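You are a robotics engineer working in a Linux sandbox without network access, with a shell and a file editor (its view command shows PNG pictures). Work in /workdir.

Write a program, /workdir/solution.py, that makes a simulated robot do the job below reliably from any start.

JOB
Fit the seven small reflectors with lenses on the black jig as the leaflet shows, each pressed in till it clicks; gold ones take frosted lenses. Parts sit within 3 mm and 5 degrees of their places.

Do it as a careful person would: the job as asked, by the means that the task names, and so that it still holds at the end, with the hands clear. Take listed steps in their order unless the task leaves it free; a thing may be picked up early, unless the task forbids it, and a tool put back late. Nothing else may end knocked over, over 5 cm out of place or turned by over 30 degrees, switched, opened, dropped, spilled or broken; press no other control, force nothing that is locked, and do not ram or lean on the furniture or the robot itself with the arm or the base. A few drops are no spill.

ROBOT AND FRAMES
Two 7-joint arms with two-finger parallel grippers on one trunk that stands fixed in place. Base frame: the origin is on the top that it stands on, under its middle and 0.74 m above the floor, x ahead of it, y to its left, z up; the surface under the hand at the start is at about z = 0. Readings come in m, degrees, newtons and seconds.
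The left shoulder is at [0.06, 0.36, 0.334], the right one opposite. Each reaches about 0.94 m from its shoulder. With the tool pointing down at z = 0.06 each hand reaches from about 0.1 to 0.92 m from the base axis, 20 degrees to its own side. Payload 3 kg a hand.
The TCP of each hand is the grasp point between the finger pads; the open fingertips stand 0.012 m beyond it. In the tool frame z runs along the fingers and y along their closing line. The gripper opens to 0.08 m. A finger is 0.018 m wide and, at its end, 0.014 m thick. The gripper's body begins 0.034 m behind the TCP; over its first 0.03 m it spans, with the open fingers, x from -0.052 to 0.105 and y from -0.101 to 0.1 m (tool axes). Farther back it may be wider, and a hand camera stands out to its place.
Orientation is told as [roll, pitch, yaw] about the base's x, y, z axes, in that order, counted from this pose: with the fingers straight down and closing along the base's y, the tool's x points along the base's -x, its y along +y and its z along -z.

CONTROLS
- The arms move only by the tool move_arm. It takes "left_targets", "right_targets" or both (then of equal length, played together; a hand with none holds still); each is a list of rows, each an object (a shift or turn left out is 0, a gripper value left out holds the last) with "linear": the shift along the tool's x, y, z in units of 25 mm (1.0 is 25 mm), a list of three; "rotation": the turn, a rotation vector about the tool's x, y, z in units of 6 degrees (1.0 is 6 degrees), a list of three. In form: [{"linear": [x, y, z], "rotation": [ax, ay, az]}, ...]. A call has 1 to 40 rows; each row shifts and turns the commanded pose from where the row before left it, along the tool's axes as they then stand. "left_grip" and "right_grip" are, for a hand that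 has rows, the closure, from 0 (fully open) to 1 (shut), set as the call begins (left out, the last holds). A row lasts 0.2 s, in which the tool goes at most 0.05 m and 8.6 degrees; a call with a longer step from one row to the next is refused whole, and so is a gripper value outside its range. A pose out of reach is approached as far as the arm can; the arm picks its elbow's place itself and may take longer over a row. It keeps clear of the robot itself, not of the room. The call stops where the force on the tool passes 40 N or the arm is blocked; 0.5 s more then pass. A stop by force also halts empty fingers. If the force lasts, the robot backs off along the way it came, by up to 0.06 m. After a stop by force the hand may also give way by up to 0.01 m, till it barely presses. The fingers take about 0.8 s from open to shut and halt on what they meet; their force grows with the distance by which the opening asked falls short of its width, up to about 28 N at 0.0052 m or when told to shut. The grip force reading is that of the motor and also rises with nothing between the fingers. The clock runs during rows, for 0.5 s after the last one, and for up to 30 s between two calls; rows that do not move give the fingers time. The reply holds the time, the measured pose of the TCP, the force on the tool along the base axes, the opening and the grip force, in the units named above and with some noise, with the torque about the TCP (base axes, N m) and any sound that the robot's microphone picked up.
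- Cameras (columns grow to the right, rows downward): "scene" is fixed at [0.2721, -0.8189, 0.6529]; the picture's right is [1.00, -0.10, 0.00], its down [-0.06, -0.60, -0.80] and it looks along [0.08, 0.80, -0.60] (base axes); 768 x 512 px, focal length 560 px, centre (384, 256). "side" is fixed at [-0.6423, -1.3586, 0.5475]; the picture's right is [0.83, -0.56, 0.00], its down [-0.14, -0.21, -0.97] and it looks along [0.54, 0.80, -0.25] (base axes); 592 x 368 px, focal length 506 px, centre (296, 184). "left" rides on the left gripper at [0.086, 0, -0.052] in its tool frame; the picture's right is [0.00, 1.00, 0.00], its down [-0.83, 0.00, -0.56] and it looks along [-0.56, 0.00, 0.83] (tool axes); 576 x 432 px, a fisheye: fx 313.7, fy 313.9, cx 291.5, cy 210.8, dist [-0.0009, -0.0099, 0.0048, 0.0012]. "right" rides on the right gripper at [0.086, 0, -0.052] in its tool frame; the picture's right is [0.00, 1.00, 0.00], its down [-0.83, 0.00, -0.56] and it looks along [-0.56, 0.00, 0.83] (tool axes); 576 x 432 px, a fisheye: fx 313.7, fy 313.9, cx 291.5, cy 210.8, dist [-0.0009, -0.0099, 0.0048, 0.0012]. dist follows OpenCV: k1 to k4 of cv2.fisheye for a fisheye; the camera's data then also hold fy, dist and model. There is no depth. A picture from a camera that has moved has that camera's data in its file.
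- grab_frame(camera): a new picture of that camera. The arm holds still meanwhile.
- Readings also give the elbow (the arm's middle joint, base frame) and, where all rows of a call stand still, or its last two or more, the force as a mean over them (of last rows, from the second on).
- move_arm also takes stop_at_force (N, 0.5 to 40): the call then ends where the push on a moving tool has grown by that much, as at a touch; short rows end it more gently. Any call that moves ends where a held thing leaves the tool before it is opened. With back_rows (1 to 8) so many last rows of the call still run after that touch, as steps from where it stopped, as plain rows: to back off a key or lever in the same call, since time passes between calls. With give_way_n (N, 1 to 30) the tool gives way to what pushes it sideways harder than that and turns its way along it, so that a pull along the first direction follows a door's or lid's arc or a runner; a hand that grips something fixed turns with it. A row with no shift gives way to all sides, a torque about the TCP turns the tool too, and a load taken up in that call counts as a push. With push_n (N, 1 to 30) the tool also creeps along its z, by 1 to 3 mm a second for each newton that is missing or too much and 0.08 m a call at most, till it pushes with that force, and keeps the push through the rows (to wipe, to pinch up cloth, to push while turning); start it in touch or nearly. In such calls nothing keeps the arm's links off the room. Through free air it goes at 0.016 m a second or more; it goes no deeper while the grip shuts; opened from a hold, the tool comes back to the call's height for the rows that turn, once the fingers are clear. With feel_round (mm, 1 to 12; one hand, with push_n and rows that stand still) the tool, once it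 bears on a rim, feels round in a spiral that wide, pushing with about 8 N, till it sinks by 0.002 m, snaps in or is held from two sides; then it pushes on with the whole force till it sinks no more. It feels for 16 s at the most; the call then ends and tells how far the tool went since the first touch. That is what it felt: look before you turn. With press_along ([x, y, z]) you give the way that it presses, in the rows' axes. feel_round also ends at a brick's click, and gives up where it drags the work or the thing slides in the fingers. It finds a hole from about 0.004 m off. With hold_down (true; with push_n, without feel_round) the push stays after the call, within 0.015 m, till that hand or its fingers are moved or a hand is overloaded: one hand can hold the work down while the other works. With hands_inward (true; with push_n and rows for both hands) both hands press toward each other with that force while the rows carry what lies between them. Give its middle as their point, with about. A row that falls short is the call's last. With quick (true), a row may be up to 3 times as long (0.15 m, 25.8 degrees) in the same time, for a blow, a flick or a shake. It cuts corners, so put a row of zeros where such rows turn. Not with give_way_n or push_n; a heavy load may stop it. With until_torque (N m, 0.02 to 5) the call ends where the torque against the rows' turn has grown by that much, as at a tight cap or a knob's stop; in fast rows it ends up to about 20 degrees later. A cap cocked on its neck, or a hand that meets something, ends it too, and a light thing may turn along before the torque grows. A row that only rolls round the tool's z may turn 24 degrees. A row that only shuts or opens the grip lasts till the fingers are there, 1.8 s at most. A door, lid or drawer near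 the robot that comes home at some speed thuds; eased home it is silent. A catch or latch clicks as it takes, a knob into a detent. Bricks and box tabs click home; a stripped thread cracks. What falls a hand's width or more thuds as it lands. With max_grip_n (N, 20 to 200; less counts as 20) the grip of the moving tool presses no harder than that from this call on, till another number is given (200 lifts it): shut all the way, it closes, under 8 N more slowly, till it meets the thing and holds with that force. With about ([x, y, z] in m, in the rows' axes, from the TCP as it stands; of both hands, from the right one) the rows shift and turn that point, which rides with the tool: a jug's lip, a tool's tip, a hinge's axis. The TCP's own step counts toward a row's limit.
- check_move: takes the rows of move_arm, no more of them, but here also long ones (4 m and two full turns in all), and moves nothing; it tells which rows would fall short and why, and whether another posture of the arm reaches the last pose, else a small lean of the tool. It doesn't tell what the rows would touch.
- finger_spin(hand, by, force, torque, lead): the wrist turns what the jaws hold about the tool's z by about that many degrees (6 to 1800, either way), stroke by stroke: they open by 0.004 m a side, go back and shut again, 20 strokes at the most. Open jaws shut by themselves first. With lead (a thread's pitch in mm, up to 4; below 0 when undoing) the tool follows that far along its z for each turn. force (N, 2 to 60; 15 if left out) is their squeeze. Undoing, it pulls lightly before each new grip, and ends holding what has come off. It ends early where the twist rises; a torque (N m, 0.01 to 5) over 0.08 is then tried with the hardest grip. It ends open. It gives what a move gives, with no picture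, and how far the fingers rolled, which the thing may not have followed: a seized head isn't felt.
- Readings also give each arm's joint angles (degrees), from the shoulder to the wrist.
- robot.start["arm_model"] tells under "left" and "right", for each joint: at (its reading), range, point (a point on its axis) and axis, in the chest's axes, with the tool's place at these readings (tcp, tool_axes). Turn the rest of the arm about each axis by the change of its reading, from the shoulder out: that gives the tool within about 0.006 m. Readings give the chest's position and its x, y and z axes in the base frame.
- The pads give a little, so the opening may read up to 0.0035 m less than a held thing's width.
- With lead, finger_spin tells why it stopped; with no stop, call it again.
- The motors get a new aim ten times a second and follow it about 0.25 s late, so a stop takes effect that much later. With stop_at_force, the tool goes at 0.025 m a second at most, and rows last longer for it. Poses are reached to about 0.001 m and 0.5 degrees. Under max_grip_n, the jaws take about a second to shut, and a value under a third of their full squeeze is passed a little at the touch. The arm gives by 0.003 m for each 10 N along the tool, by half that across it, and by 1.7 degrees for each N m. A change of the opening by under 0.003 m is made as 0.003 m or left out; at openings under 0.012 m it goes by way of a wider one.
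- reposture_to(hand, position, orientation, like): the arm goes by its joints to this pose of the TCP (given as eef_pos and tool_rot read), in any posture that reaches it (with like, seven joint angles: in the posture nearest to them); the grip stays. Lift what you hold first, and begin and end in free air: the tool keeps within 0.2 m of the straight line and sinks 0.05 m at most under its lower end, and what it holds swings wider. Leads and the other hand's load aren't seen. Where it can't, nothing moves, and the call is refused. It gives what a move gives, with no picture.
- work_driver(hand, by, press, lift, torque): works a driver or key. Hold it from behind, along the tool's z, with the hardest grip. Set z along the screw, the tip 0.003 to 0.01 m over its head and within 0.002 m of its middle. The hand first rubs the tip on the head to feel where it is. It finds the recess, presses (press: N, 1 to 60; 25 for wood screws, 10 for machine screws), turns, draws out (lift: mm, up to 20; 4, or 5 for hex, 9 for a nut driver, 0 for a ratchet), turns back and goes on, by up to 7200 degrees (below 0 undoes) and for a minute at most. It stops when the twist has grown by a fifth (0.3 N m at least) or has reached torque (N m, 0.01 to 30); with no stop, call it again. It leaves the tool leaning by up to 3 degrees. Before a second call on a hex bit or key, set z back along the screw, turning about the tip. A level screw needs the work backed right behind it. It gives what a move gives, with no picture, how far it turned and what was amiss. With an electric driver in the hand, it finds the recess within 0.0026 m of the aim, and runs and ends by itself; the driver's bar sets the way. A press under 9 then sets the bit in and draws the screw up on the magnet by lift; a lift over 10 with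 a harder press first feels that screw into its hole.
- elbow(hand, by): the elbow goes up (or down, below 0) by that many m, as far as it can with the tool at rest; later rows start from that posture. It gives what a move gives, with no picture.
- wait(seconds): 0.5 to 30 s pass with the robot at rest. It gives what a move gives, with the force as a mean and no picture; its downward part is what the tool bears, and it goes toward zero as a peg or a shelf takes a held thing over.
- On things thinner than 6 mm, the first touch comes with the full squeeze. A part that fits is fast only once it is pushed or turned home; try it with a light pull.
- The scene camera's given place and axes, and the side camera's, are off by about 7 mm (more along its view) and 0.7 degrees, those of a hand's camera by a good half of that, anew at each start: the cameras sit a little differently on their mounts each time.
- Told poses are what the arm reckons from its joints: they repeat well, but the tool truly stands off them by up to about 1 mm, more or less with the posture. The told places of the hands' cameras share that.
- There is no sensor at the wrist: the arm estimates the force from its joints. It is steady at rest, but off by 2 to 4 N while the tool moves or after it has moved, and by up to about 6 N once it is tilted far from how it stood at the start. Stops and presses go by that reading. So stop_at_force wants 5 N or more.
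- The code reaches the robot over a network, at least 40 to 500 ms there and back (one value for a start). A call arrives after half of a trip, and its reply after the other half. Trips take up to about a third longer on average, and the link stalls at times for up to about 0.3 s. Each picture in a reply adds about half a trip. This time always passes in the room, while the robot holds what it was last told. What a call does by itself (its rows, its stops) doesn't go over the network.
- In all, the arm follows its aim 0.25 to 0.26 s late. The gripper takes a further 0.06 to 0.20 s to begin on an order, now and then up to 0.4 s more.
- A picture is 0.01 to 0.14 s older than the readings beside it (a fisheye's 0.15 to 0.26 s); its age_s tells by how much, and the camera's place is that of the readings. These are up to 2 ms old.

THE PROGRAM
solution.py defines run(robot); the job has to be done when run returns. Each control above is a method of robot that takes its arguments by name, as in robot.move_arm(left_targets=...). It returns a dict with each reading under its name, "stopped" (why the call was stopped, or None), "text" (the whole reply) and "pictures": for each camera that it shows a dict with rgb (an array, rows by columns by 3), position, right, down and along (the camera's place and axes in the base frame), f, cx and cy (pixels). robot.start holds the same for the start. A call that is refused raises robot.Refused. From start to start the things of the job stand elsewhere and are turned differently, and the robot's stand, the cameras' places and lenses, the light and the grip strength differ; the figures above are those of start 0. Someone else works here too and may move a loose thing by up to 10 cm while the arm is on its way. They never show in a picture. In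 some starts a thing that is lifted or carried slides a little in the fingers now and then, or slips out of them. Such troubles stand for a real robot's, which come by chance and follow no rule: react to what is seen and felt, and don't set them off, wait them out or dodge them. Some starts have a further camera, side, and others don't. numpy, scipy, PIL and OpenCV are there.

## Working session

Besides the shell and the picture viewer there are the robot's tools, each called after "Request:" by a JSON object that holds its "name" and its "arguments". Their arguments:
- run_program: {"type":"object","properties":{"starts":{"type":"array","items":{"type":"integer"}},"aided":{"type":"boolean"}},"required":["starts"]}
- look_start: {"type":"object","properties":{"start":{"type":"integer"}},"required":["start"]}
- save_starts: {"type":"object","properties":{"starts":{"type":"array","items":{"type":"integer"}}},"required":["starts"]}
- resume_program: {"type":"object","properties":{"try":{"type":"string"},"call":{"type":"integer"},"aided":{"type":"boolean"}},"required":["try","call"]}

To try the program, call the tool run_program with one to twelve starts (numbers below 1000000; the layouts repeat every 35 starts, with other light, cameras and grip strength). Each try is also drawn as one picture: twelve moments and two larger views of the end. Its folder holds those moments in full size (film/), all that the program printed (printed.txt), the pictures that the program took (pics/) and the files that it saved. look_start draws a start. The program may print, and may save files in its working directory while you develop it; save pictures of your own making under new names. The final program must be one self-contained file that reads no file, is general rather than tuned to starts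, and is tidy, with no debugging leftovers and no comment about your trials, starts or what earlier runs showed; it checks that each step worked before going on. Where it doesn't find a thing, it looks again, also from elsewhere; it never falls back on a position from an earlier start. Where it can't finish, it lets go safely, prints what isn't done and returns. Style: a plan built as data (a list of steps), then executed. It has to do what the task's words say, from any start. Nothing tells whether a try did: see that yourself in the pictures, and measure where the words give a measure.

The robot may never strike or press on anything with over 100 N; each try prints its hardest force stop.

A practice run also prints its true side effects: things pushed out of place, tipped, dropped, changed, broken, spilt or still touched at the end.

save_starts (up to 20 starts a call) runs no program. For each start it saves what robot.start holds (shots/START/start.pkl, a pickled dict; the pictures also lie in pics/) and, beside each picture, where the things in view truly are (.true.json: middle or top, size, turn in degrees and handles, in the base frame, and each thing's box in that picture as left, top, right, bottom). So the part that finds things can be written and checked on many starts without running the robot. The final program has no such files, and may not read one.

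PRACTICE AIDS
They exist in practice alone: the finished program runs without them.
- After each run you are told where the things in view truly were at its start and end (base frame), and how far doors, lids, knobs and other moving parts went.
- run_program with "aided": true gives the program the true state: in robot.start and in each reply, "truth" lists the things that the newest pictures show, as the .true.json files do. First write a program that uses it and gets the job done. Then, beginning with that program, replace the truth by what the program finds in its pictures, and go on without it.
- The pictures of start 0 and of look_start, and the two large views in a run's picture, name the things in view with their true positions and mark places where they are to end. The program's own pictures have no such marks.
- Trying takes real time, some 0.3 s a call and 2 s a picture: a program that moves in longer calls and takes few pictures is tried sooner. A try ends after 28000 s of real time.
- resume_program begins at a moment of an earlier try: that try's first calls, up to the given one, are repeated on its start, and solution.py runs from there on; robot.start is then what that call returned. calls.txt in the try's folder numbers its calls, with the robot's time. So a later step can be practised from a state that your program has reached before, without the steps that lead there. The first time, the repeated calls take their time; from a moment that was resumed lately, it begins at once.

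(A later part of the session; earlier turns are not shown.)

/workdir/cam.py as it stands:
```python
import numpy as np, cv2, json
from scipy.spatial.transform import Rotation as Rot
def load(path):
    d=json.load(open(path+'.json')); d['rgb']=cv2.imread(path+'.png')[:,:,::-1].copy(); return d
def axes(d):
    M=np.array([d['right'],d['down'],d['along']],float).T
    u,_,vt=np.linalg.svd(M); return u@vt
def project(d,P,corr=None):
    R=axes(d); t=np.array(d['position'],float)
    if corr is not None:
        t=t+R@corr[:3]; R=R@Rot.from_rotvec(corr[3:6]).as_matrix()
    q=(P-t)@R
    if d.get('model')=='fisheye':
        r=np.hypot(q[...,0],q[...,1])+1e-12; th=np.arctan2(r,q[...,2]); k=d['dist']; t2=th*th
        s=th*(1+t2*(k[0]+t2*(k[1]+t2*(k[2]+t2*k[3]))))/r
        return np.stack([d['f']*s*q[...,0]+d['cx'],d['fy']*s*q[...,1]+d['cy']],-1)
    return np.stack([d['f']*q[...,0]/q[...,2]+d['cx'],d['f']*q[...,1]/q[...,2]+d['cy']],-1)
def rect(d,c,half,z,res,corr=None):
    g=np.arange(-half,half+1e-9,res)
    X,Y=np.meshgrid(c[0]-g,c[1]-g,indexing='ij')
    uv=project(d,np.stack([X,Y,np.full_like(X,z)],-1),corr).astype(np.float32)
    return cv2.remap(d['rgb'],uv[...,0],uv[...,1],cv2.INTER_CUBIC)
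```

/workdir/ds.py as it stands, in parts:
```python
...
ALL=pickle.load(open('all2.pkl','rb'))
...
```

```bash
cd /workdir && sed -n '/^318 /,/^335 /p' runs/027_start63/log.txt | cut -c1-170; sed -n '/^395 /,/^400 /p' runs/027_start58/log.txt | cut -c1-170; sed -n '/^367 /,/^373 /p' runs/027_start63/log.txt | cut -c1-170; ls runs/027_start63/ ; grep -i -m5 "force" runs/027_start63/printed.txt
```

```text
318 swing<travel t 465.1 [0.3364, -0.058, 0.1002] [0.1, 0.1, -0.1] F [0.7, -2.5, 0.6] op 0.0796 0.2   J [116  14 -62 153  33  24  24]
319 go_to_part<bring t 466.1 [0.3365, -0.058, 0.1002] [0.1, 0.1, -0.1] F [0.7, -2.5, 0.6] op 0.0796 0.0   J [116  14 -62 153  33  24  24]
LOOK 53 go_to_part<bring
321 take<bring t 468.2 [0.3421, -0.0602, 0.0742] [0.1, 0.1, -0.1] F [-0.4, -2.4, 0.4] op 0.0796 0.1   J [105  19 -50 151  43  22  16]
322 lower<take t 470.1 [0.3417, -0.0593, 0.0538] [0.1, 0.1, -0.1] F [-0.7, -0.4, -0.3] op 0.0796 0.0   J [ 99  23 -43 149  49  21  11]
323 set_opening<take t 471.6 [0.3436, -0.0582, 0.0582] [0.3, -0.1, 0.1] F [1.2, -0.8, 2.0] op 0.0192 43.2 STOP ): the force on the tool passed its limit   J [100  22 -44 
324 take<bring t 472.4 [0.3427, -0.0592, 0.0666] [0.2, -0.2, 0.0] F [0.9, -2.1, -1.4] op 0.0192 43.2   J [102  21 -47 150  45  21  14]
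325 take<bring t 473.6 [0.3357, -0.058, 0.1012] [0.2, -0.2, 0.0] F [0.9, -0.2, -0.8] op 0.0192 42.7   J [115  13 -61 153  30  23  26]
TROUBLE ('fit', 'gold', 0) the reflector may hang askew in the fingers
326 put_back<recover t 474.4 [0.3347, -0.0582, 0.1009] [0.2, -0.2, 0.0] F [0.3, -0.1, -0.1] op 0.0192 43.0   J [115  13 -61 153  30  23  26]
327 lower<set_down t 479.8 [0.3355, -0.0582, 0.0586] [0.2, -0.2, 0.0] F [-0.3, -1.8, 1.3] op 0.0192 42.5 STOP d): the force on the tool changed by as mu  J [100  21 -43 1
328 set_opening<let_go t 481.2 [0.3354, -0.0582, 0.0585] [0.1, -0.2, 0.0] F [-0.3, -1.5, -0.1] op 0.08 0.0   J [100  21 -43 150  47  20  14]
329 let_go<recover t 482.4 [0.3348, -0.058, 0.0993] [0.1, -0.2, 0.1] F [0.8, -1.0, -0.6] op 0.08 0.0   J [113  13 -59 153  30  22  26]
330 swing<travel t 484.8 [0.4101, -0.3199, 0.2396] [0.0, 30.0, 2.9] F [-1.1, -0.6, -2.5] op 0.08 0.0   J [ 112   25 -108  139   20   82  -16]
331 look_from<search t 485.9 [0.4103, -0.3199, 0.2398] [-0.1, 30.1, 2.8] F [-0.7, -0.4, -2.4] op 0.08 0.1   J [ 112   25 -108  139   20   82  -16]
LOOK 54 look_from<search
333 swing<travel t 488.6 [0.3503, -0.2896, 0.2201] [0.2, 29.9, -12.4] F [0.4, -0.9, -1.8] op 0.08 0.0   J [ 129   30 -122  150   30   81   -5]
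334 look_from<search t 489.6 [0.3503, -0.2895, 0.22] [0.2, 30.0, -12.2] F [0.4, -0.6, -1.7] op 0.08 0.1   J [ 129   30 -122  150   30   81   -5]
LOOK 55 look_from<search
336 swing<travel t 493.1 [0.4702, -0.2896, 0.2199] [-0.2, 30.1, -0.1] F [-0.9, -0.6, -1.3] op 0.08 0.0   J [ 84  19 -78 128  19  80  -8]
337 look_from<search t 494.2 [0.47, -0.2895, 0.2197] [-0.2, 30.1, -0.1] F [-1.1, -0.6, -1.4] op 0.08 0.0   J [ 84  19 -79 128  19  80  -8]
LOOK 56 look_from<search
339 swing<travel t 497.4 [0.4199, -0.1387, 0.2005] [-0.2, 29.9, -1.9] F [-0.4, -0.6, -2.5] op 0.08 0.2   J [ 96  16 -72 130  27  76   9]
340 look_from<search t 498.5 [0.4202, -0.1398, 0.2001] [0.1, 30.0, -1.9] F [-0.3, -0.6, -2.1] op 0.08 0.1   J [ 96  16 -72 130  27  76   9]
LOOK 57 look_from<search
342 swing<travel t 503.8 [0.3284, -0.057, 0.1003] [0.2, 0.1, 29.9] F [0.4, -1.4, -0.3] op 0.08 0.1   J [127  21 -70 152  45  28 -14]
343 go_to_part<bring t 504.9 [0.3282, -0.057, 0.1002] [0.2, 0.1, 29.9] F [0.2, -1.6, -0.3] op 0.08 0.0   J [127  21 -70 152  45  28 -14]
LOOK 58 go_to_part<bring
345 take<bring t 507.0 [0.3294, -0.059, 0.0789] [0.2, 0.1, 29.9] F [-0.1, -1.7, 0.7] op 0.08 0.0   J [118  23 -60 151  51  26 -18]
346 lower<take t 509.0 [0.3292, -0.0581, 0.0591] [0.2, 0.1, 30.0] F [0.6, -1.2, 0.3] op 0.08 0.1   J [112  26 -53 150  57  25 -22]
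347 set_opening<take t 510.3 [0.3291, -0.0579, 0.0589] [0.2, 0.1, 30.0] F [0.3, -1.2, 0.5] op 0.0196 43.2   J [112  26 -53 150  57  25 -22]
348 take<bring t 511.1 [0.3283, -0.0586, 0.0661] [0.2, 0.1, 30.0] F [0.8, -1.3, 0.4] op 0.0196 43.5   J [114  25 -55 150  55  25 -21]
349 take<bring t 512.3 [0.3284, -0.0565, 0.0995] [0.1, 0.2, 30.0] F [-0.2, -0.9, -0.6] op 0.0196 43.1   J [126  20 -69 152  45  28 -13]
TROUBLE ('fit', 'gold', 0) the reflector may hang askew in the fingers
350 put_back<recover t 513.0 [0.3285, -0.0567, 0.0995] [0.2, 0.1, 30.0] F [-0.4, -1.0, -0.7] op 0.0196 43.2   J [126  20 -69 152  45  28 -14]
351 lower<set_down t 518.4 [0.3281, -0.056, 0.059] [0.2, 0.1, 30.0] F [-0.5, -1.2, 1.0] op 0.0196 43.5 STOP d): the force on the tool changed by as mu  J [112  26 -52 149
352 set_opening<let_go t 519.7 [0.3281, -0.056, 0.059] [0.2, 0.1, 30.0] F [-0.4, -1.2, 0.6] op 0.08 0.0   J [112  26 -52 149  57  25 -22]
353 let_go<recover t 520.9 [0.3284, -0.0565, 0.0995] [0.2, 0.1, 30.0] F [0.3, -1.7, -0.5] op 0.08 0.1   J [125  19 -68 152  43  27 -12]
354 swing<travel t 523.3 [0.41, -0.3198, 0.2401] [0.1, 30.0, 1.3] F [-0.1, -1.3, -1.5] op 0.08 0.1   J [ 111   26 -108  139   21   83  -16]
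355 look_from<search t 524.4 [0.41, -0.3197, 0.2401] [0.0, 30.1, 1.4] F [-0.2, -1.3, -1.4] op 0.08 0.0   J [ 111   26 -108  139   21   83  -16]
LOOK 59 look_from<search
357 swing<travel t 527.2 [0.3499, -0.2899, 0.2201] [0.0, 30.1, 2.8] F [0.8, -1.2, -1.4] op 0.08 0.1   J [ 130   30 -119  150   25   80  -14]
358 look_from<search t 528.2 [0.3499, -0.2897, 0.2201] [0.0, 30.1, 2.8] F [1.0, -1.2, -1.4] op 0.08 0.0   J [ 130   30 -119  150   25   80  -14]
LOOK 60 look_from<search
360 swing<travel t 532.0 [0.4706, -0.2898, 0.2198] [0.0, 30.1, -2.2] F [-0.1, -0.6, -1.3] op 0.08 0.0   J [ 83  19 -78 128  20  81  -6]
361 look_from<search t 533.1 [0.4704, -0.2897, 0.2197] [0.0, 30.1, -2.2] F [-0.1, -0.5, -1.3] op 0.08 0.0   J [ 84  19 -79 128  20  80  -6]
LOOK 61 look_from<search
363 swing<travel t 536.2 [0.4199, -0.1394, 0.1998] [-0.2, 30.1, 22.7] F [-1.3, -1.2, -0.6] op 0.08 0.1   J [ 88  14 -60 128  14  76  -4]
364 look_from<search t 537.3 [0.4198, -0.1394, 0.1998] [-0.1, 30.1, 22.6] F [-1.2, -1.7, -0.4] op 0.08 0.1   J [ 88  14 -60 128  14  76  -4]
LOOK 62 look_from<search
366 swing<travel t 541.9 [0.3268, -0.0534, 0.1002] [-0.2, -0.1, -0.1] F [0.1, -2.1, -0.1] op 0.08 0.0   J [118  14 -63 153  33  24  26]
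367 go_to_part<bring t 543.0 [0.327, -0.0535, 0.1002] [-0.2, 0.0, 0.0] F [0.2, -2.2, -0.1] op 0.08 0.0   J [118  14 -63 153  32  24  26]
LOOK 63 go_to_part<bring
369 take<bring t 545.1 [0.333, -0.0559, 0.0736] [-0.2, 0.0, 0.0] F [-0.2, -0.8, 0.1] op 0.08 0.1   J [107  19 -50 151  43  22  18]
370 lower<take t 547.1 [0.3328, -0.0556, 0.0538] [-0.2, 0.0, -0.1] F [0.1, -2.0, 0.3] op 0.08 0.0   J [101  23 -44 150  49  20  13]
371 set_opening<take t 548.3 [0.334, -0.0555, 0.0547] [-0.3, -0.1, -0.1] F [0.6, -0.9, 0.2] op 0.0264 0.0 STOP ): the force on the tool passed its limit   J [102  23 -44 
TROUBLE ('fit', 'gold', 0) the fingers missed the reflector
372 set_opening<let_go t 549.5 [0.3341, -0.0556, 0.0551] [0.0, -0.1, -0.1] F [0.2, -0.8, 0.1] op 0.0796 0.0   J [101  23 -44 150  49  20  13]
373 let_go<recover t 550.9 [0.3331, -0.0558, 0.1009] [0.0, -0.1, 0.0] F [-0.7, -1.5, 0.4] op 0.0796 0.0   J [116  14 -61 153  31  23  26]
374 swing<travel t 553.3 [0.4097, -0.3196, 0.24] [0.0, 29.9, 4.5] F [-0.9, -1.5, -0.8] op 0.0796 0.1   J [ 112   25 -109  139   20   82  -17]
375 look_from<search t 554.4 [0.4097, -0.3193, 0.2397] [-0.1, 30.0, 4.5] F [-0.7, -1.8, -1.1] op 0.0796 0.0   J [ 112   25 -109  139   19   82  -17]
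LOOK 64 look_from<search
377 swing<travel t 557.2 [0.3504, -0.289, 0.2203] [-0.3, 29.8, -4.7] F [-0.1, -1.0, -0.7] op 0.0796 0.1   J [ 130   30 -121  150   27   80   -9]
378 look_from<search t 558.3 [0.3506, -0.2891, 0.2203] [-0.2, 29.9, -4.6] F [-0.2, -1.0, -0.7] op 0.0796 0.0   J [ 130   30 -121  150   27   81   -9]
LOOK 65 look_from<search
380 swing<travel t 561.9 [0.4704, -0.2898, 0.2201] [-0.3, 30.1, 13.5] F [0.3, -0.6, -0.4] op 0.0796 0.0   J [ 86  18 -77 128  13  79 -16]
381 look_from<search t 562.9 [0.4701, -0.2897, 0.2199] [-0.3, 30.1, 13.5] F [0.2, -0.6, -0.5] op 0.0796 0.0   J [ 86  18 -78 128  13  79 -16]
LOOK 66 look_from<search
383 swing<travel t 566.3 [0.4199, -0.1396, 0.1999] [-0.1, 30.0, -2.6] F [-0.6, -0.7, -0.9] op 0.0796 0.0   J [ 89  11 -64 131  23  74  13]
384 look_from<search t 567.4 [0.4201, -0.1398, 0.2] [0.0, 30.0, -2.5] F [-0.8, -0.4, -1.0] op 0.0796 0.0   J [ 89  11 -64 131  23  74  13]
LOOK 67 look_from<search
386 swing<travel t 572.5 [0.3186, -0.055, 0.1003] [0.1, -0.2, 60.1] F [-0.2, -1.3, 0.0] op 0.0796 0.0   J [124  15 -67 154  37  24 -37]
387 go_to_part<bring t 573.5 [0.3188, -0.0549, 0.1004] [0.1, -0.2, 60.0] F [-0.3, -1.3, 0.0] op 0.0796 0.0   J [124  15 -67 154  37  24 -36]
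LOOK 68 go_to_part<bring
389 take<bring t 575.7 [0.3219, -0.053, 0.0737] [0.1, -0.1, 60.0] F [-0.8, -1.5, 0.4] op 0.0796 0.0   J [112  20 -53 152  47  22 -44]
390 lower<take t 577.6 [0.3222, -0.0533, 0.054] [0.1, -0.2, 60.0] F [0.0, -0.8, -0.7] op 0.0796 0.0   J [106  23 -46 150  53  21 -49]
391 set_opening<take t 579.0 [0.3231, -0.052, 0.058] [0.4, -0.2, 59.9] F [0.4, -1.5, 13.2] op 0.0192 42.7   J [106  23 -47 150  52  22 -48]
392 take<bring t 579.8 [0.3219, -0.0531, 0.0616] [0.0, 0.1, 60.0] F [-0.4, -1.2, -1.4] op 0.0192 42.9   J [108  22 -49 151  50  22 -46]
393 take<bring t 581.1 [0.3189, -0.0543, 0.1001] [0.1, 0.1, 60.0] F [-0.5, -0.6, -0.9] op 0.0192 43.3   J [123  15 -66 154  35  24 -36]
TROUBLE ('fit', 'gold', 0) the reflector may hang askew in the fingers
394 put_back<recover t 581.9 [0.3189, -0.0543, 0.1001] [0.0, 0.1, 60.0] F [-0.3, -0.8, -0.8] op 0.0192 43.0   J [123  15 -66 154  35  24 -36]
395 lower<set_down t 587.2 [0.3191, -0.0537, 0.0585] [0.0, 0.0, 60.0] F [-0.8, -2.1, 1.9] op 0.0192 43.3 STOP d): the force on the tool changed by as mu  J [107  22 -47 1
396 set_opening<let_go t 588.5 [0.3191, -0.0537, 0.0584] [0.1, 0.1, 60.0] F [-1.0, -2.0, 1.5] op 0.0796 0.1   J [107  22 -47 151  51  21 -47]
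397 let_go<recover t 589.7 [0.3192, -0.0542, 0.0997] [0.1, 0.0, 60.0] F [0.3, -2.7, 0.2] op 0.0796 0.0   J [121  14 -65 154  33  23 -34]
398 swing<travel t 592.2 [0.4101, -0.3202, 0.2406] [0.2, 30.0, -14.8] F [-0.9, -0.3, -0.6] op 0.0796 0.0   J [ 109   26 -110  139   28   84   -6]
399 look_from<search t 593.3 [0.4101, -0.3197, 0.2404] [0.1, 30.0, -14.6] F [-0.9, -0.2, -0.6] op 0.0796 0.0   J [ 109   26 -110  139   27   84   -6]
LOOK 69 look_from<search
401 swing<travel t 596.2 [0.3501, -0.2902, 0.22] [-0.2, 29.8, -12.4] F [0.9, -0.9, -1.9] op 0.0796 0.1   J [ 129   30 -122  150   30   81   -5]
402 look_from<search t 597.3 [0.35, -0.2892, 0.2199] [-0.3, 29.9, -12.4] F [0.7, -1.5, -1.6] op 0.0796 0.1   J [ 129   30 -122  150   30   81   -5]
LOOK 70 look_from<search
404 swing<travel t 600.9 [0.4703, -0.2899, 0.2198] [0.2, 30.1, -2.1] F [0.5, -2.2, -2.1] op 0.0796 0.0   J [ 84  19 -79 128  20  81  -7]
405 look_from<search t 602.0 [0.4702, -0.2895, 0.2199] [0.2, 30.1, -2.1] F [0.2, -2.1, -2.3] op 0.0796 0.0   J [ 84  19 -79 128  20  81  -6]
LOOK 71 look_from<search
407 swing<travel t 604.8 [0.4201, -0.1385, 0.1996] [-0.2, 30.2, -2.8] F [0.6, -0.5, -1.6] op 0.0796 0.0   J [ 96  16 -72 130  28  76   9]
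408 look_from<search t 605.8 [0.4204, -0.1396, 0.2004] [0.1, 30.2, -2.7] F [-0.2, -0.5, -1.3] op 0.0796 0.1   J [ 96  16 -72 130  28  76   9]
LOOK 72 look_from<search
410 swing<travel t 611.0 [0.315, -0.0574, 0.1001] [0.0, -0.2, 60.0] F [0.3, -1.0, 0.0] op 0.0796 0.1   J [126  15 -68 155  37  24 -36]
411 go_to_part<bring t 612.1 [0.3152, -0.0574, 0.1001] [0.1, -0.1, 60.0] F [0.3, -1.1, -0.2] op 0.0796 0.1   J [126  15 -68 155  37  24 -36]
LOOK 73 go_to_part<bring
413 take<bring t 614.5 [0.3183, -0.0553, 0.0743] [0.1, -0.1, 60.0] F [-0.3, -1.8, 0.5] op 0.0796 0.1   J [113  20 -54 152  47  22 -44]
414 lower<take t 616.5 [0.3184, -0.0554, 0.0536] [0.1, -0.1, 60.0] F [-0.5, -1.6, 0.3] op 0.0796 0.1   J [107  23 -46 151  54  21 -49]
415 set_opening<take t 617.9 [0.3204, -0.0535, 0.0592] [0.1, -0.3, 60.0] F [0.7, -0.9, 1.6] op 0.0192 43.3 STOP ): the force on the tool passed its limit   J [108  22 -48
416 take<bring t 618.6 [0.3206, -0.0527, 0.0663] [0.0, -0.5, 60.0] F [-0.2, -0.9, 0.0] op 0.0192 42.6   J [110  21 -50 152  49  21 -46]
417 take<bring t 619.9 [0.3148, -0.0562, 0.0989] [0.0, -0.4, 60.0] F [-0.2, -1.0, 0.2] op 0.0192 43.2   J [123  14 -66 155  34  22 -35]
TROUBLE ('fit', 'gold', 0) the reflector may hang askew in the fingers
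418 put_back<recover t 620.6 [0.315, -0.0561, 0.0988] [0.0, -0.5, 60.0] F [-0.2, -1.0, 0.3] op 0.0192 42.5   J [123  14 -66 155  35  22 -35]
419 lower<set_down t 625.8 [0.3148, -0.0555, 0.0591] [0.0, -0.5, 60.0] F [-1.4, -1.7, 4.4] op 0.0192 43.4 STOP d): the force on the tool changed by as mu  J [107  21 -46 
420 set_opening<let_go t 627.4 [0.3147, -0.0555, 0.0592] [0.0, -0.4, 60.0] F [0.1, -2.7, 0.0] op 0.0796 0.1   J [107  21 -46 152  50  20 -46]
421 let_go<recover t 628.6 [0.3149, -0.0557, 0.0999] [0.0, -0.5, 59.9] F [-0.8, -2.3, 0.3] op 0.0796 0.0   J [122  12 -65 156  32  22 -33]
422 swing<travel t 631.1 [0.4098, -0.3201, 0.2402] [0.1, 30.0, 2.8] F [-0.4, 0.6, -1.4] op 0.0796 0.0   J [ 113   24 -109  139   20   82  -16]
423 look_from<search t 632.2 [0.4099, -0.3192, 0.2401] [0.2, 29.9, 2.8] F [-0.5, 1.1, -1.1] op 0.0796 0.0   J [ 113   25 -109  139   20   82  -16]
LOOK 74 look_from<search
425 swing<travel t 634.8 [0.3499, -0.2899, 0.2197] [0.0, 29.8, -13.5] F [0.3, -1.0, -0.7] op 0.0796 0.0   J [ 129   30 -122  151   30   81   -4]
426 look_from<search t 635.9 [0.3503, -0.2899, 0.2201] [0.0, 29.8, -13.4] F [0.7, -1.0, -0.8] op 0.0796 0.2   J [ 129   30 -122  151   30   81   -4]
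LOOK 75 look_from<search
428 swing<travel t 639.3 [0.4703, -0.2892, 0.2201] [-0.2, 30.0, -4.6] F [-0.7, 0.1, -0.9] op 0.0796 0.0   J [ 84  19 -79 128  21  81  -5]
429 look_from<search t 640.4 [0.4703, -0.2893, 0.22] [-0.2, 30.0, -4.6] F [-0.5, 0.0, -1.0] op 0.0796 0.1   J [ 84  19 -79 128  21  81  -5]
LOOK 76 look_from<search
431 swing<travel t 643.4 [0.4192, -0.1393, 0.2005] [-0.3, 29.9, -8.2] F [0.2, -2.0, -1.4] op 0.0796 0.1   J [ 97  15 -74 132  29  75  14]
432 look_from<search t 644.4 [0.4201, -0.1395, 0.2003] [-0.1, 29.9, -8.2] F [-0.2, -2.3, -1.8] op 0.0796 0.0   J [ 97  15 -74 132  29  75  14]
LOOK 77 look_from<search
434 swing<travel t 648.4 [0.4203, -0.0198, 0.1798] [-0.1, 30.2, -17.7] F [0.8, -1.2, -0.9] op 0.0796 0.0   J [ 89  24 -57 122  44  74  25]
435 look_from<search t 649.4 [0.4202, -0.0198, 0.1801] [0.1, 30.2, -17.7] F [-0.1, -0.8, -1.0] op 0.0796 0.1   J [ 89  24 -57 122  44  74  25]
LOOK 78 look_from<search
437 swing<travel t 654.9 [0.3182, -0.0611, 0.0999] [0.1, -0.2, 60.1] F [-0.3, -1.2, -0.9] op 0.0796 0.0   J [125  15 -68 155  36  24 -37]
438 go_to_part<bring t 656.0 [0.3183, -0.0611, 0.0999] [0.1, -0.1, 60.0] F [-0.2, -1.1, -0.8] op 0.0796 0.0   J [125  15 -68 155  36  24 -37]
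LOOK 79 go_to_part<bring
440 take<bring t 658.1 [0.3167, -0.0613, 0.0751] [0.1, -0.1, 60.0] F [-1.3, -1.4, 1.1] op 0.0796 0.1   J [114  19 -55 154  46  22 -44]
441 lower<take t 660.1 [0.3155, -0.0611, 0.0546] [0.1, -0.1, 60.0] F [0.5, -2.0, -0.2] op 0.0796 0.0   J [107  22 -46 152  54  20 -49]
442 set_opening<take t 661.6 [0.3153, -0.06, 0.0581] [0.5, -0.1, 60.0] F [-1.0, 0.0, 3.6] op 0.0196 43.5 STOP ): the force on the tool passed its limit   J [108  21 -48 1
443 take<bring t 662.4 [0.3148, -0.0612, 0.0657] [0.1, -0.1, 60.0] F [0.9, -1.9, -2.1] op 0.0196 42.9   J [110  20 -50 153  49  21 -46]
< truncated lines 132-693 >
...1.9, 1.3, -1.3] op 0.0796 0.2   J [50 30 -4 94 26 76 41]
978 swing<travel t 1578.1 [0.4778, 0.0293, 0.2314] [0.9, 22.0, -1.3] F [0.6, 1.6, 0.4] op 0.0796 0.1   J [ 76  20 -44 112  24  76  18]
979 swing<travel t 1580.9 [0.4097, 0.2797, 0.2402] [0.1, 30.0, 6.3] F [1.5, 0.8, 0.5] op 0.0796 0.1   J [ 114   25 -108  138   26   84   -6]
980 look_from<search t 1582.0 [0.41, 0.2796, 0.2402] [0.1, 30.0, 6.3] F [1.5, 0.8, 0.5] op 0.0796 0.1   J [ 114   25 -108  138   26   84   -6]
LOOK 196 look_from<search
982 swing<travel t 1587.2 [0.3495, 0.2501, 0.2199] [0.2, 29.8, 9.4] F [2.0, 0.8, 0.6] op 0.0796 0.1   J [ 131   31 -117  149   33   82   -3]
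983 look_from<search t 1588.3 [0.3497, 0.25, 0.2199] [0.1, 29.9, 9.4] F [2.1, 1.0, 0.6] op 0.0796 0.0   J [ 131   31 -117  149   33   82   -3]
LOOK 197 look_from<search
985 swing<travel t 1593.9 [0.4704, 0.2502, 0.2202] [0.0, 30.0, 5.6] F [0.0, 1.1, 0.9] op 0.0796 0.1   J [ 90  37 -86 126  37  89 -12]
986 look_from<search t 1595.0 [0.4702, 0.2502, 0.2202] [0.0, 29.9, 5.6] F [0.0, 1.1, 0.8] op 0.0796 0.0   J [ 90  37 -86 126  37  89 -12]
LOOK 198 look_from<search
988 swing<travel t 1600.9 [0.4203, 0.1007, 0.1998] [0.1, 30.3, -5.3] F [0.7, 1.4, 1.8] op 0.0796 0.1   J [ 99  26 -72 124  33  82   2]
989 look_from<search t 1601.9 [0.4203, 0.1008, 0.1997] [0.1, 30.3, -5.3] F [0.7, 1.4, 1.9] op 0.0796 0.1   J [ 99  26 -72 124  33  82   2]
LOOK 199 look_from<search
991 swing<travel t 1606.8 [0.4201, -0.0189, 0.1801] [0.3, 29.8, 17.6] F [2.1, 2.5, 0.1] op 0.0796 0.0   J [ 87  26 -52 117  45  75  28]
992 look_from<search t 1607.9 [0.4201, -0.0187, 0.1801] [0.1, 29.8, 17.5] F [2.0, 2.4, 0.0] op 0.0796 0.1   J [ 87  26 -52 117  45  75  28]
LOOK 200 look_from<search
994 swing<travel t 1614.1 [0.4196, 0.3804, 0.2196] [0.2, 30.1, 20.2] F [2.0, 1.2, 0.4] op 0.0796 0.1   J [  93   26 -101  139   27   81   -9]
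995 look_from<search t 1615.2 [0.4197, 0.3802, 0.2196] [0.2, 30.1, 20.2] F [2.0, 1.1, 0.4] op 0.0796 0.0   J [  93   26 -101  139   27   81   -9]
LOOK 201 look_from<search
997 swing<travel t 1620.1 [0.4798, 0.0304, 0.1602] [0.1, 29.8, 24.8] F [0.9, 2.0, 1.1] op 0.0796 0.1   J [ 66  26 -38 115  42  71  30]
998 look_from<search t 1621.2 [0.4799, 0.0303, 0.1603] [0.0, 29.9, 24.8] F [0.9, 1.9, 1.1] op 0.0796 0.1   J [ 66  26 -38 115  42  71  30]
LOOK 202 look_from<search
1000 swing<travel t 1625.8 [0.3598, 0.0808, 0.1602] [-0.1, 30.1, -8.1] F [1.4, 1.4, 1.9] op 0.0796 0.0   J [ 73   9 -36 135  21  66  15]
1001 look_from<search t 1626.9 [0.3603, 0.0805, 0.1602] [0.0, 30.2, -7.9] F [1.4, 1.4, 1.7] op 0.0796 0.2   J [ 73  10 -36 135  21  67  15]
LOOK 203 look_from<search
1003 swing<travel t 1631.9 [0.1957, -0.0118, 0.1002] [-0.1, 30.0, 30.1] F [0.9, 1.5, -1.1] op 0.0796 0.0   J [ 89   7 -25 152  63  37  38]
1004 go_to_part<bring t 1633.0 [0.196, -0.0117, 0.1001] [-0.1, 30.0, 29.9] F [0.9, 1.6, -1.1] op 0.0796 0.1   J [ 89   7 -25 152  63  38  38]
LOOK 204 go_to_part<bring
1006 set_opening<take t 1634.7 [0.196, -0.0117, 0.1001] [-0.1, 30.0, 29.9] F [0.9, 1.6, -1.1] op 0.0676 0.1   J [ 89   7 -25 152  63  38  38]
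1007 take<bring t 1636.8 [0.1625, -0.0301, 0.0371] [-0.1, 30.0, 29.9] F [2.1, 2.1, 0.2] op 0.0676 0.1   J [ 92  20 -20 147  81  36  27]
1008 lower<take t 1638.8 [0.1544, -0.0363, 0.0195] [-0.1, 30.0, 29.9] F [0.5, 2.5, 1.0] op 0.0676 0.0   J [ 92  24 -18 145  85  36  24]
1009 set_opening<take t 1640.6 [0.1544, -0.0363, 0.0195] [-0.1, 30.0, 30.0] F [0.5, 2.5, 1.1] op 0.0528 16.9   J [ 92  24 -18 145  85  36  24]
1010 take<bring t 1641.4 [0.1543, -0.0359, 0.0269] [-0.1, 30.0, 30.0] F [1.3, 2.3, 0.3] op 0.0528 16.9   J [ 92  22 -18 145  84  36  26]
1011 take<bring t 1643.1 [0.1963, -0.0114, 0.0997] [-0.1, 30.0, 29.9] F [2.4, 0.9, -0.1] op 0.0528 17.2   J [ 89   7 -25 152  63  38  38]
1012 swing<travel t 1644.9 [0.2156, -0.0191, 0.1013] [-5.0, 26.2, -1.0] F [0.8, 1.3, -0.2] op 0.0528 16.3   J [ 80  10 -19 146  44  43  24]
1013 swing<travel t 1646.7 [0.3074, 0.0053, 0.1037] [0.1, 26.6, -63.7] F [-0.4, 1.3, 2.1] op 0.0528 16.5   J [ 68  18 -12 131   0  58  -8]
1014 swing<travel t 1647.8 [0.2844, -0.06, 0.0996] [0.0, 30.0, -90.0] F [0.5, 0.9, 0.3] op 0.0528 16.4   J [ 67  24  -1 121 -13  63 -15]
1015 hold_over<lay_lens t 1648.5 [0.2846, -0.0599, 0.0997] [-0.1, 30.0, -89.8] F [0.4, 0.9, 0.4] op 0.0528 17.0   J [ 67  24  -1 121 -13  63 -15]
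1016 hold_over<lay_lens t 1650.3 [0.2846, -0.0603, 0.0414] [0.0, 29.9, -89.8] F [-0.4, 0.2, 1.0] op 0.0528 17.0   J [ 66  32  -1 120 -14  57 -14]
1017 lay_lens<bring t 1651.4 [0.2845, -0.0602, 0.0416] [-0.1, 29.9, -89.8] F [-0.4, 0.1, 1.1] op 0.0528 16.6   J [ 66  32  -1 120 -14  57 -14]
LOOK 205 lay_lens<bring
HELD [ 0.5  0.1 -4.1] 0
INHAND [ 0.0005 -0.0002 -0.0044] 0.6690838896519564 0.4542490860511517
1019 hold_over<lay_lens t 1652.3 [0.2845, -0.0602, 0.0416] [-0.1, 29.9, -89.8] F [-0.4, 0.2, 1.1] op 0.0528 16.2   J [ 66  32  -1 120 -14  57 -14]
1020 hold_over<lay_lens t 1653.1 [0.2847, -0.06, 0.0454] [-0.1, 30.0, -89.8] F [-0.1, 0.0, 0.7] op 0.0528 16.4   J [ 66  31   0 120 -14  58 -14]
1021 lower<set_down t 1655.8 [0.2847, -0.0601, 0.0315] [-0.1, 29.9, -89.8] F [0.9, 0.2, 1.6] op 0.0528 16.9 STOP ): the force on the tool changed by as muc  J [ 66  33   
LENSEARLY -0.4
1022 set_opening<let_go t 1656.8 [0.2847, -0.0601, 0.0314] [-0.1, 29.9, -89.9] F [1.0, 0.3, 1.0] op 0.0676 0.1   J [ 66  33   0 119 -14  56 -14]
1023 let_go<bring t 1658.3 [0.2839, -0.0595, 0.1] [0.0, 29.9, -89.8] F [-0.1, 0.8, 1.2] op 0.0676 0.0   J [ 65  24   0 121 -13  63 -15]
1024 set_opening<let_go t 1659.3 [0.284, -0.0597, 0.1001] [-0.1, 29.9, -89.8] F [-0.1, 0.7, 1.3] op 0.0796 0.1   J [ 65  24   0 121 -13  64 -15]
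1025 fit<_run_module_as_main t 1660.4 [0.284, -0.0596, 0.1001] [-0.1, 29.9, -89.8] F [-0.1, 0.7, 1.3] op 0.0796 0.1   J [ 65  24   0 121 -13  64 -15]
LOOK 206 fit<_run_module_as_main
CONFIRM clear (array([ 0.0002, -0.0001, -0.    ]), 0, np.float64(0.38), np.True_)
1027 swing<travel t 1662.6 [0.4052, -0.0191, 0.1498] [0.0, 9.9, -29.8] F [1.3, 0.8, 1.2] op 0.0796 0.1   J [ 51  14  -4 128   5  48  13]
REFUSED it found no way there; nothing moved [ 51.  14.  -4. 128.   5.  48.  13.] [ 121.   39. -137.  112.   20.  111.  -20.]
1028 swing<travel t 1667.7 [0.42, 0.3198, 0.5201] [0.1, 14.9, -29.8] F [1.9, 0.4, 2.2] op 0.0796 0.1   J [ 122   42 -135  113   17  108  -50]
1029 swing<travel t 1669.5 [0.41, -0.3204, 0.2405] [0.2, 29.8, 2.7] F [0.2, -1.6, -0.3] op 0.08 0.0   J [ 112   25 -109  139   20   82  -16]
1030 look_from<search t 1670.6 [0.41, -0.3199, 0.2402] [0.1, 30.0, 2.7] F [0.4, -1.1, -1.3] op 0.08 0.1   J [ 112   25 -109  139   20   82  -16]
LOOK 207 look_from<search
1032 swing<travel t 1674.1 [0.2927, -0.3408, 0.1005] [0.3, 40.0, 15.2] F [0.9, -0.2, -2.1] op 0.08 0.1   J [ 90   7 -79 159   3  60 -10]
1033 go_to_part<bring t 1675.2 [0.2927, -0.3407, 0.1006] [0.3, 39.9, 15.1] F [0.9, -0.4, -2.1] op 0.08 0.0   J [ 90   7 -80 159   3  60 -10]
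LOOK 208 go_to_part<bring
1035 take<bring t 1677.6 [0.2606, -0.3491, 0.0608] [0.3, 40.0, 15.1] F [-0.1, -1.9, -0.9] op 0.08 0.0   J [ 78  16 -64 163  15  51 -19]
1036 lower<take t 1679.6 [0.2491, -0.352, 0.0458] [0.2, 40.0, 15.2] F [0.3, -0.7, -1.0] op 0.08 0.1   J [ 74  19 -58 164  19  48 -22]
1037 set_opening<take t 1681.0 [0.2492, -0.3519, 0.0458] [0.3, 40.0, 15.2] F [0.3, -0.6, -0.8] op 0.0196 43.0   J [ 74  19 -58 164  20  48 -22]
1038 take<bring t 1681.8 [0.2486, -0.3519, 0.0534] [0.3, 40.0, 15.2] F [-0.6, -0.7, -2.2] op 0.0196 43.0   J [ 77  17 -62 165  16  49 -20]
1039 take<bring t 1683.3 [0.2925, -0.3413, 0.1006] [0.3, 40.0, 15.2] F [0.0, 0.0, -2.5] op 0.0196 42.4   J [ 90   7 -80 159   3  60 -10]
1040 swing<travel t 1686.0 [0.2457, -0.0368, 0.1003] [-0.2, 40.1, 149.9] F [1.8, -3.6, 1.4] op 0.0196 42.9   J [107   9 -34 152 -53  45 -31]
1041 press_in<bring t 1687.1 [0.2461, -0.0372, 0.1003] [-0.2, 40.2, 149.8] F [1.8, -3.5, 1.4] op 0.0196 43.2   J [107   9 -34 152 -52  45 -31]
LOOK 209 press_in<bring
HELD [ 0.1 -0.5 -0.5] 0
1043 hold_over<press_in t 1688.9 [0.2846, -0.0599, 0.1002] [-0.2, 40.2, 149.8] F [0.8, -2.2, 2.1] op 0.0196 43.1   J [103   8 -37 153 -59  42 -31]
1044 hold_over<press_in t 1690.1 [0.2845, -0.06, 0.0712] [-0.2, 40.2, 149.8] F [0.9, -2.6, 1.5] op 0.0196 43.2   J [102  15 -36 152 -60  37 -28]
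1045 lower<set_down t 1692.7 [0.2846, -0.0593, 0.0572] [-0.2, 40.1, 149.8] F [0.2, -2.5, 1.7] op 0.0196 42.9 STOP d): the force on the tool changed by as mu  J [101  18 -
EARLY 0.0
1046 push<press_in t 1693.6 [0.2846, -0.0592, 0.0571] [-0.1, 40.1, 149.9] F [0.5, -2.8, 4.7] op 0.0196 43.0   J [101  18 -35 151 -60  35 -27]
1047 push<press_in t 1694.6 [0.2845, -0.0589, 0.057] [-0.1, 40.2, 149.9] F [0.6, -4.1, 12.2] op 0.0196 42.9   J [101  18 -35 151 -60  35 -27]
1048 push<press_in t 1695.6 [0.2844, -0.0584, 0.057] [-0.1, 40.3, 149.8] F [0.9, -5.3, 16.3] op 0.0196 43.0   J [101  18 -35 151 -60  35 -27]
1049 push<press_in t 1696.5 [0.284, -0.0586, 0.0558] [-0.1, 40.3, 149.8] F [1.6, -6.2, 20.2] op 0.0196 42.8  snap J [101  19 -35 151 -60  35 -27]
1050 press_in<bring t 1697.3 [0.284, -0.0595, 0.0569] [-0.2, 40.1, 149.8] F [0.7, -1.5, 0.0] op 0.0196 42.8   J [101  18 -35 151 -60  35 -27]
1051 set_opening<let_go t 1698.7 [0.2839, -0.0596, 0.0567] [-0.2, 40.2, 149.8] F [0.6, -1.5, 0.2] op 0.08 0.0   J [101  18 -35 151 -60  35 -27]
1052 let_go<bring t 1699.8 [0.2829, -0.06, 0.0997] [-0.2, 40.1, 149.8] F [1.4, -2.3, 1.0] op 0.08 0.1   J [101   8 -36 154 -59  42 -31]
1053 fit<_run_module_as_main t 1700.9 [0.2833, -0.0596, 0.0999] [-0.2, 40.2, 149.8] F [1.1, -2.3, 1.2] op 0.08 0.0   J [101   8 -36 153 -59  42 -31]
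LOOK 210 fit<_run_module_as_main
CONFIRM silver (array([-0.0009,  0.0002, -0.0004]), 0, np.float64(0.44), np.True_)
1055 swing<travel t 1704.4 [0.3995, -0.3761, 0.1002] [0.1, 20.0, 29.7] F [0.4, -1.7, -0.3] op 0.08 0.0   J [ 77   9 -74 155   0  40 -28]
1056 go_to_part<bring t 1705.4 [0.3996, -0.3758, 0.1002] [0.0, 20.0, 29.8] F [0.4, -1.7, -0.4] op 0.08 0.1   J [ 77   9 -74 155   0  40 -28]
LOOK 211 go_to_part<bring
1058 take<bring t 1707.4 [0.3889, -0.3833, 0.0636] [0.0, 20.1, 29.8] F [0.5, -1.0, -0.8] op 0.08 0.1   J [ 64  18 -59 156  12  34 -36]
1059 lower<take t 1709.3 [0.3836, -0.3857, 0.0454] [0.0, 20.0, 29.8] F [1.1, -0.9, -0.3] op 0.08 0.1   J [ 59  21 -52 156  17  30 -39]
1060 set_opening<take t 1710.7 [0.3836, -0.3856, 0.0454] [0.0, 20.0, 29.8] F [1.1, -0.8, -0.3] op 0.0192 43.1   J [ 59  21 -52 156  17  30 -39]
1061 take<bring t 1711.5 [0.3833, -0.3855, 0.0537] [0.0, 20.0, 29.8] F [0.3, -1.7, -1.1] op 0.0192 43.6   J [ 62  19 -55 157  14  31 -38]
1062 take<bring t 1712.9 [0.4001, -0.3761, 0.0996] [0.0, 20.0, 29.8] F [-0.2, -2.0, -1.3] op 0.0192 42.8   J [ 77  10 -74 155   0  40 -28]
1063 swing<travel t 1716.0 [0.4033, -0.0216, 0.1002] [0.0, 20.0, 120.0] F [1.7, -1.9, 0.5] op 0.0192 43.7   J [ 88  21 -38 136 -10  35 -60]
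1064 press_in<bring t 1717.1 [0.4032, -0.0216, 0.1002] [0.0, 20.0, 120.0] F [1.6, -1.9, 0.5] op 0.0192 43.3   J [ 88  21 -38 136 -10  35 -60]
LOOK 212 press_in<bring
HELD [0.5 0.2 0.2] 0
1066 hold_over<press_in t 1719.6 [0.4253, -0.0584, 0.0996] [0.0, 20.0, 120.0] F [0.8, -2.0, 0.4] op 0.0192 43.2   J [ 85  20 -40 139 -13  32 -63]
1067 hold_over<press_in t 1720.8 [0.4247, -0.0588, 0.0711] [-0.1, 20.0, 119.9] F [-0.4, -2.1, 0.3] op 0.0192 43.1   J [ 82  24 -37 138 -10  28 -63]
1068 lower<set_down t 1723.3 [0.4246, -0.0584, 0.0568] [0.0, 20.0, 120.0] F [1.6, -2.2, 1.3] op 0.0192 43.3 STOP d): the force on the tool changed by as mu  J [ 82  27 -3
EARLY 0.0
1069 push<press_in t 1724.3 [0.4247, -0.0583, 0.0568] [0.0, 20.0, 120.0] F [1.3, -2.4, 3.3] op 0.0192 43.0   J [ 82  27 -36 138  -8  26 -64]
1070 push<press_in t 1725.2 [0.4249, -0.0583, 0.0569] [0.0, 20.0, 120.0] F [0.5, -3.6, 9.2] op 0.0192 43.1   J [ 82  27 -36 138  -8  26 -64]
1071 push<press_in t 1726.2 [0.4251, -0.0583, 0.0568] [0.0, 20.0, 120.0] F [-0.2, -3.1, 11.6] op 0.0192 43.0   J [ 82  27 -36 138  -8  26 -64]
1072 push<press_in t 1727.2 [0.4254, -0.0582, 0.0567] [0.0, 20.0, 120.0] F [-1.4, -4.5, 17.5] op 0.0192 42.9   J [ 82  27 -36 138  -8  26 -65]
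1073 push<press_in t 1728.2 [0.4254, -0.058, 0.0567] [-0.1, 20.0, 119.9] F [0.2, -4.5, 19.9] op 0.0192 43.2   J [ 82  27 -36 138  -8  26 -64]
1074 push<press_in t 1729.1 [0.4251, -0.0582, 0.0554] [0.0, 20.0, 119.9] F [-4.0, -6.2, 22.7] op 0.0192 43.4  snap J [ 82  27 -36 138  -8  26 -64]
1075 press_in<bring t 1729.9 [0.4252, -0.0592, 0.056] [0.0, 20.0, 120.0] F [0.2, -1.9, 0.2] op 0.0192 43.0   J [ 82  27 -36 138  -8  26 -64]
1076 set_opening<let_go t 1731.3 [0.4252, -0.0592, 0.056] [0.0, 20.0, 120.0] F [0.2, -1.9, 0.3] op 0.08 0.0   J [ 82  27 -36 138  -8  26 -64]
1077 let_go<bring t 1732.4 [0.4256, -0.0594, 0.0997] [-0.1, 20.0, 120.0] F [1.5, -2.9, 0.7] op 0.08 0.2   J [ 85  20 -40 139 -13  32 -63]
1078 fit<_run_module_as_main t 1733.5 [0.4258, -0.0595, 0.0995] [0.0, 20.0, 120.0] F [1.4, -2.9, 0.7] op 0.08 0.0   J [ 85  20 -40 139 -13  32 -63]
LOOK 213 fit<_run_module_as_main
CONFIRM silver (array([ 0.0009, -0.0003, -0.0004]), 0, np.float64(0.39), np.True_)
1080 swing<travel t 1736.8 [0.405, -0.0198, 0.2001] [-0.1, 19.8, 10.2] F [-0.8, -0.9, -1.4] op 0.08 0.0   J [ 77  11 -37 126  18  64  19]
1081 look_from<inspect t 1737.9 [0.4051, -0.02, 0.2] [0.0, 19.8, 9.8] F [-0.9, -1.0, -1.3] op 0.08 0.0   J [ 77  11 -37 126  18  64  20]
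LOOK 214 look_from<inspect
CONFIRM silver (array([-0.0012, -0.0004, -0.0004]), 0, np.float64(0.49), np.True_)
CONFIRM silver (array([ 0.0003, -0.0001, -0.0004]), 0, np.float64(0.44), np.True_)
CONFIRM silver (array([-0.0001, -0.0005, -0.0004]), 0, np.float64(0.47), np.True_)
CONFIRM silver (array([-0.0006,  0.0006, -0.0004]), 0, np.float64(0.41), np.True_)
1083 swing<travel t 1739.9 [0.4047, -0.0193, 0.1504] [-0.1, 10.2, 0.2] F [0.4, -2.3, 0.1] op 0.08 0.1   J [ 79  12 -36 134  20  45  28]
1084 swing<travel t 1743.8 [0.4199, -0.3197, 0.5203] [0.1, 15.0, 0.2] F [0.3, -1.1, -1.0] op 0.08 0.0   J [ 117   41 -135  112   22  113  -23]
367 go_to_part<bring t 543.0 [0.327, -0.0535, 0.1002] [-0.2, 0.0, 0.0] F [0.2, -2.2, -0.1] op 0.08 0.0   J [118  14 -63 153  32  24  26]
LOOK 63 go_to_part<bring
369 take<bring t 545.1 [0.333, -0.0559, 0.0736] [-0.2, 0.0, 0.0] F [-0.2, -0.8, 0.1] op 0.08 0.1   J [107  19 -50 151  43  22  18]
370 lower<take t 547.1 [0.3328, -0.0556, 0.0538] [-0.2, 0.0, -0.1] F [0.1, -2.0, 0.3] op 0.08 0.0   J [101  23 -44 150  49  20  13]
371 set_opening<take t 548.3 [0.334, -0.0555, 0.0547] [-0.3, -0.1, -0.1] F [0.6, -0.9, 0.2] op 0.0264 0.0 STOP ): the force on the tool passed its limit   J [102  23 -44 
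TROUBLE ('fit', 'gold', 0) the fingers missed the reflector
372 set_opening<let_go t 549.5 [0.3341, -0.0556, 0.0551] [0.0, -0.1, -0.1] F [0.2, -0.8, 0.1] op 0.0796 0.0   J [101  23 -44 150  49  20  13]
373 let_go<recover t 550.9 [0.3331, -0.0558, 0.1009] [0.0, -0.1, 0.0] F [-0.7, -1.5, 0.4] op 0.0796 0.0   J [116  14 -61 153  31  23  26]
calls.txt
film
film.png
log.pkl
log.txt
pics
printed.txt
solution.py
```

```bash
cd /workdir && python data.py runs/027_* && cat > e17.py <<'EOF'
from ds import *
run=sys.argv[1];E={e['n']:e for e in ALL if e['run']==run};ims=[]
for a in sys.argv[2:]:
    e=E[int(a)];im=cv2.imread(e['file']+'.png');im=(255*np.clip(im/255*1.3,0,1)**0.85).astype(np.uint8)[0:330,68:508]
    cv2.putText(im,f"{a} {e['tag'][:16]}",(2,14),0,.5,(0,255,255));ims.append(im)
ims+=[ims[0]*0]*(-len(ims)%3)
cv2.imwrite('v/a.png',np.vstack([np.hstack(ims[i:i+3]) for i in range(0,len(ims),3)]))
EOF
python e17.py 027_start63 65 70 75 145 151 154
```

```text
2405
```

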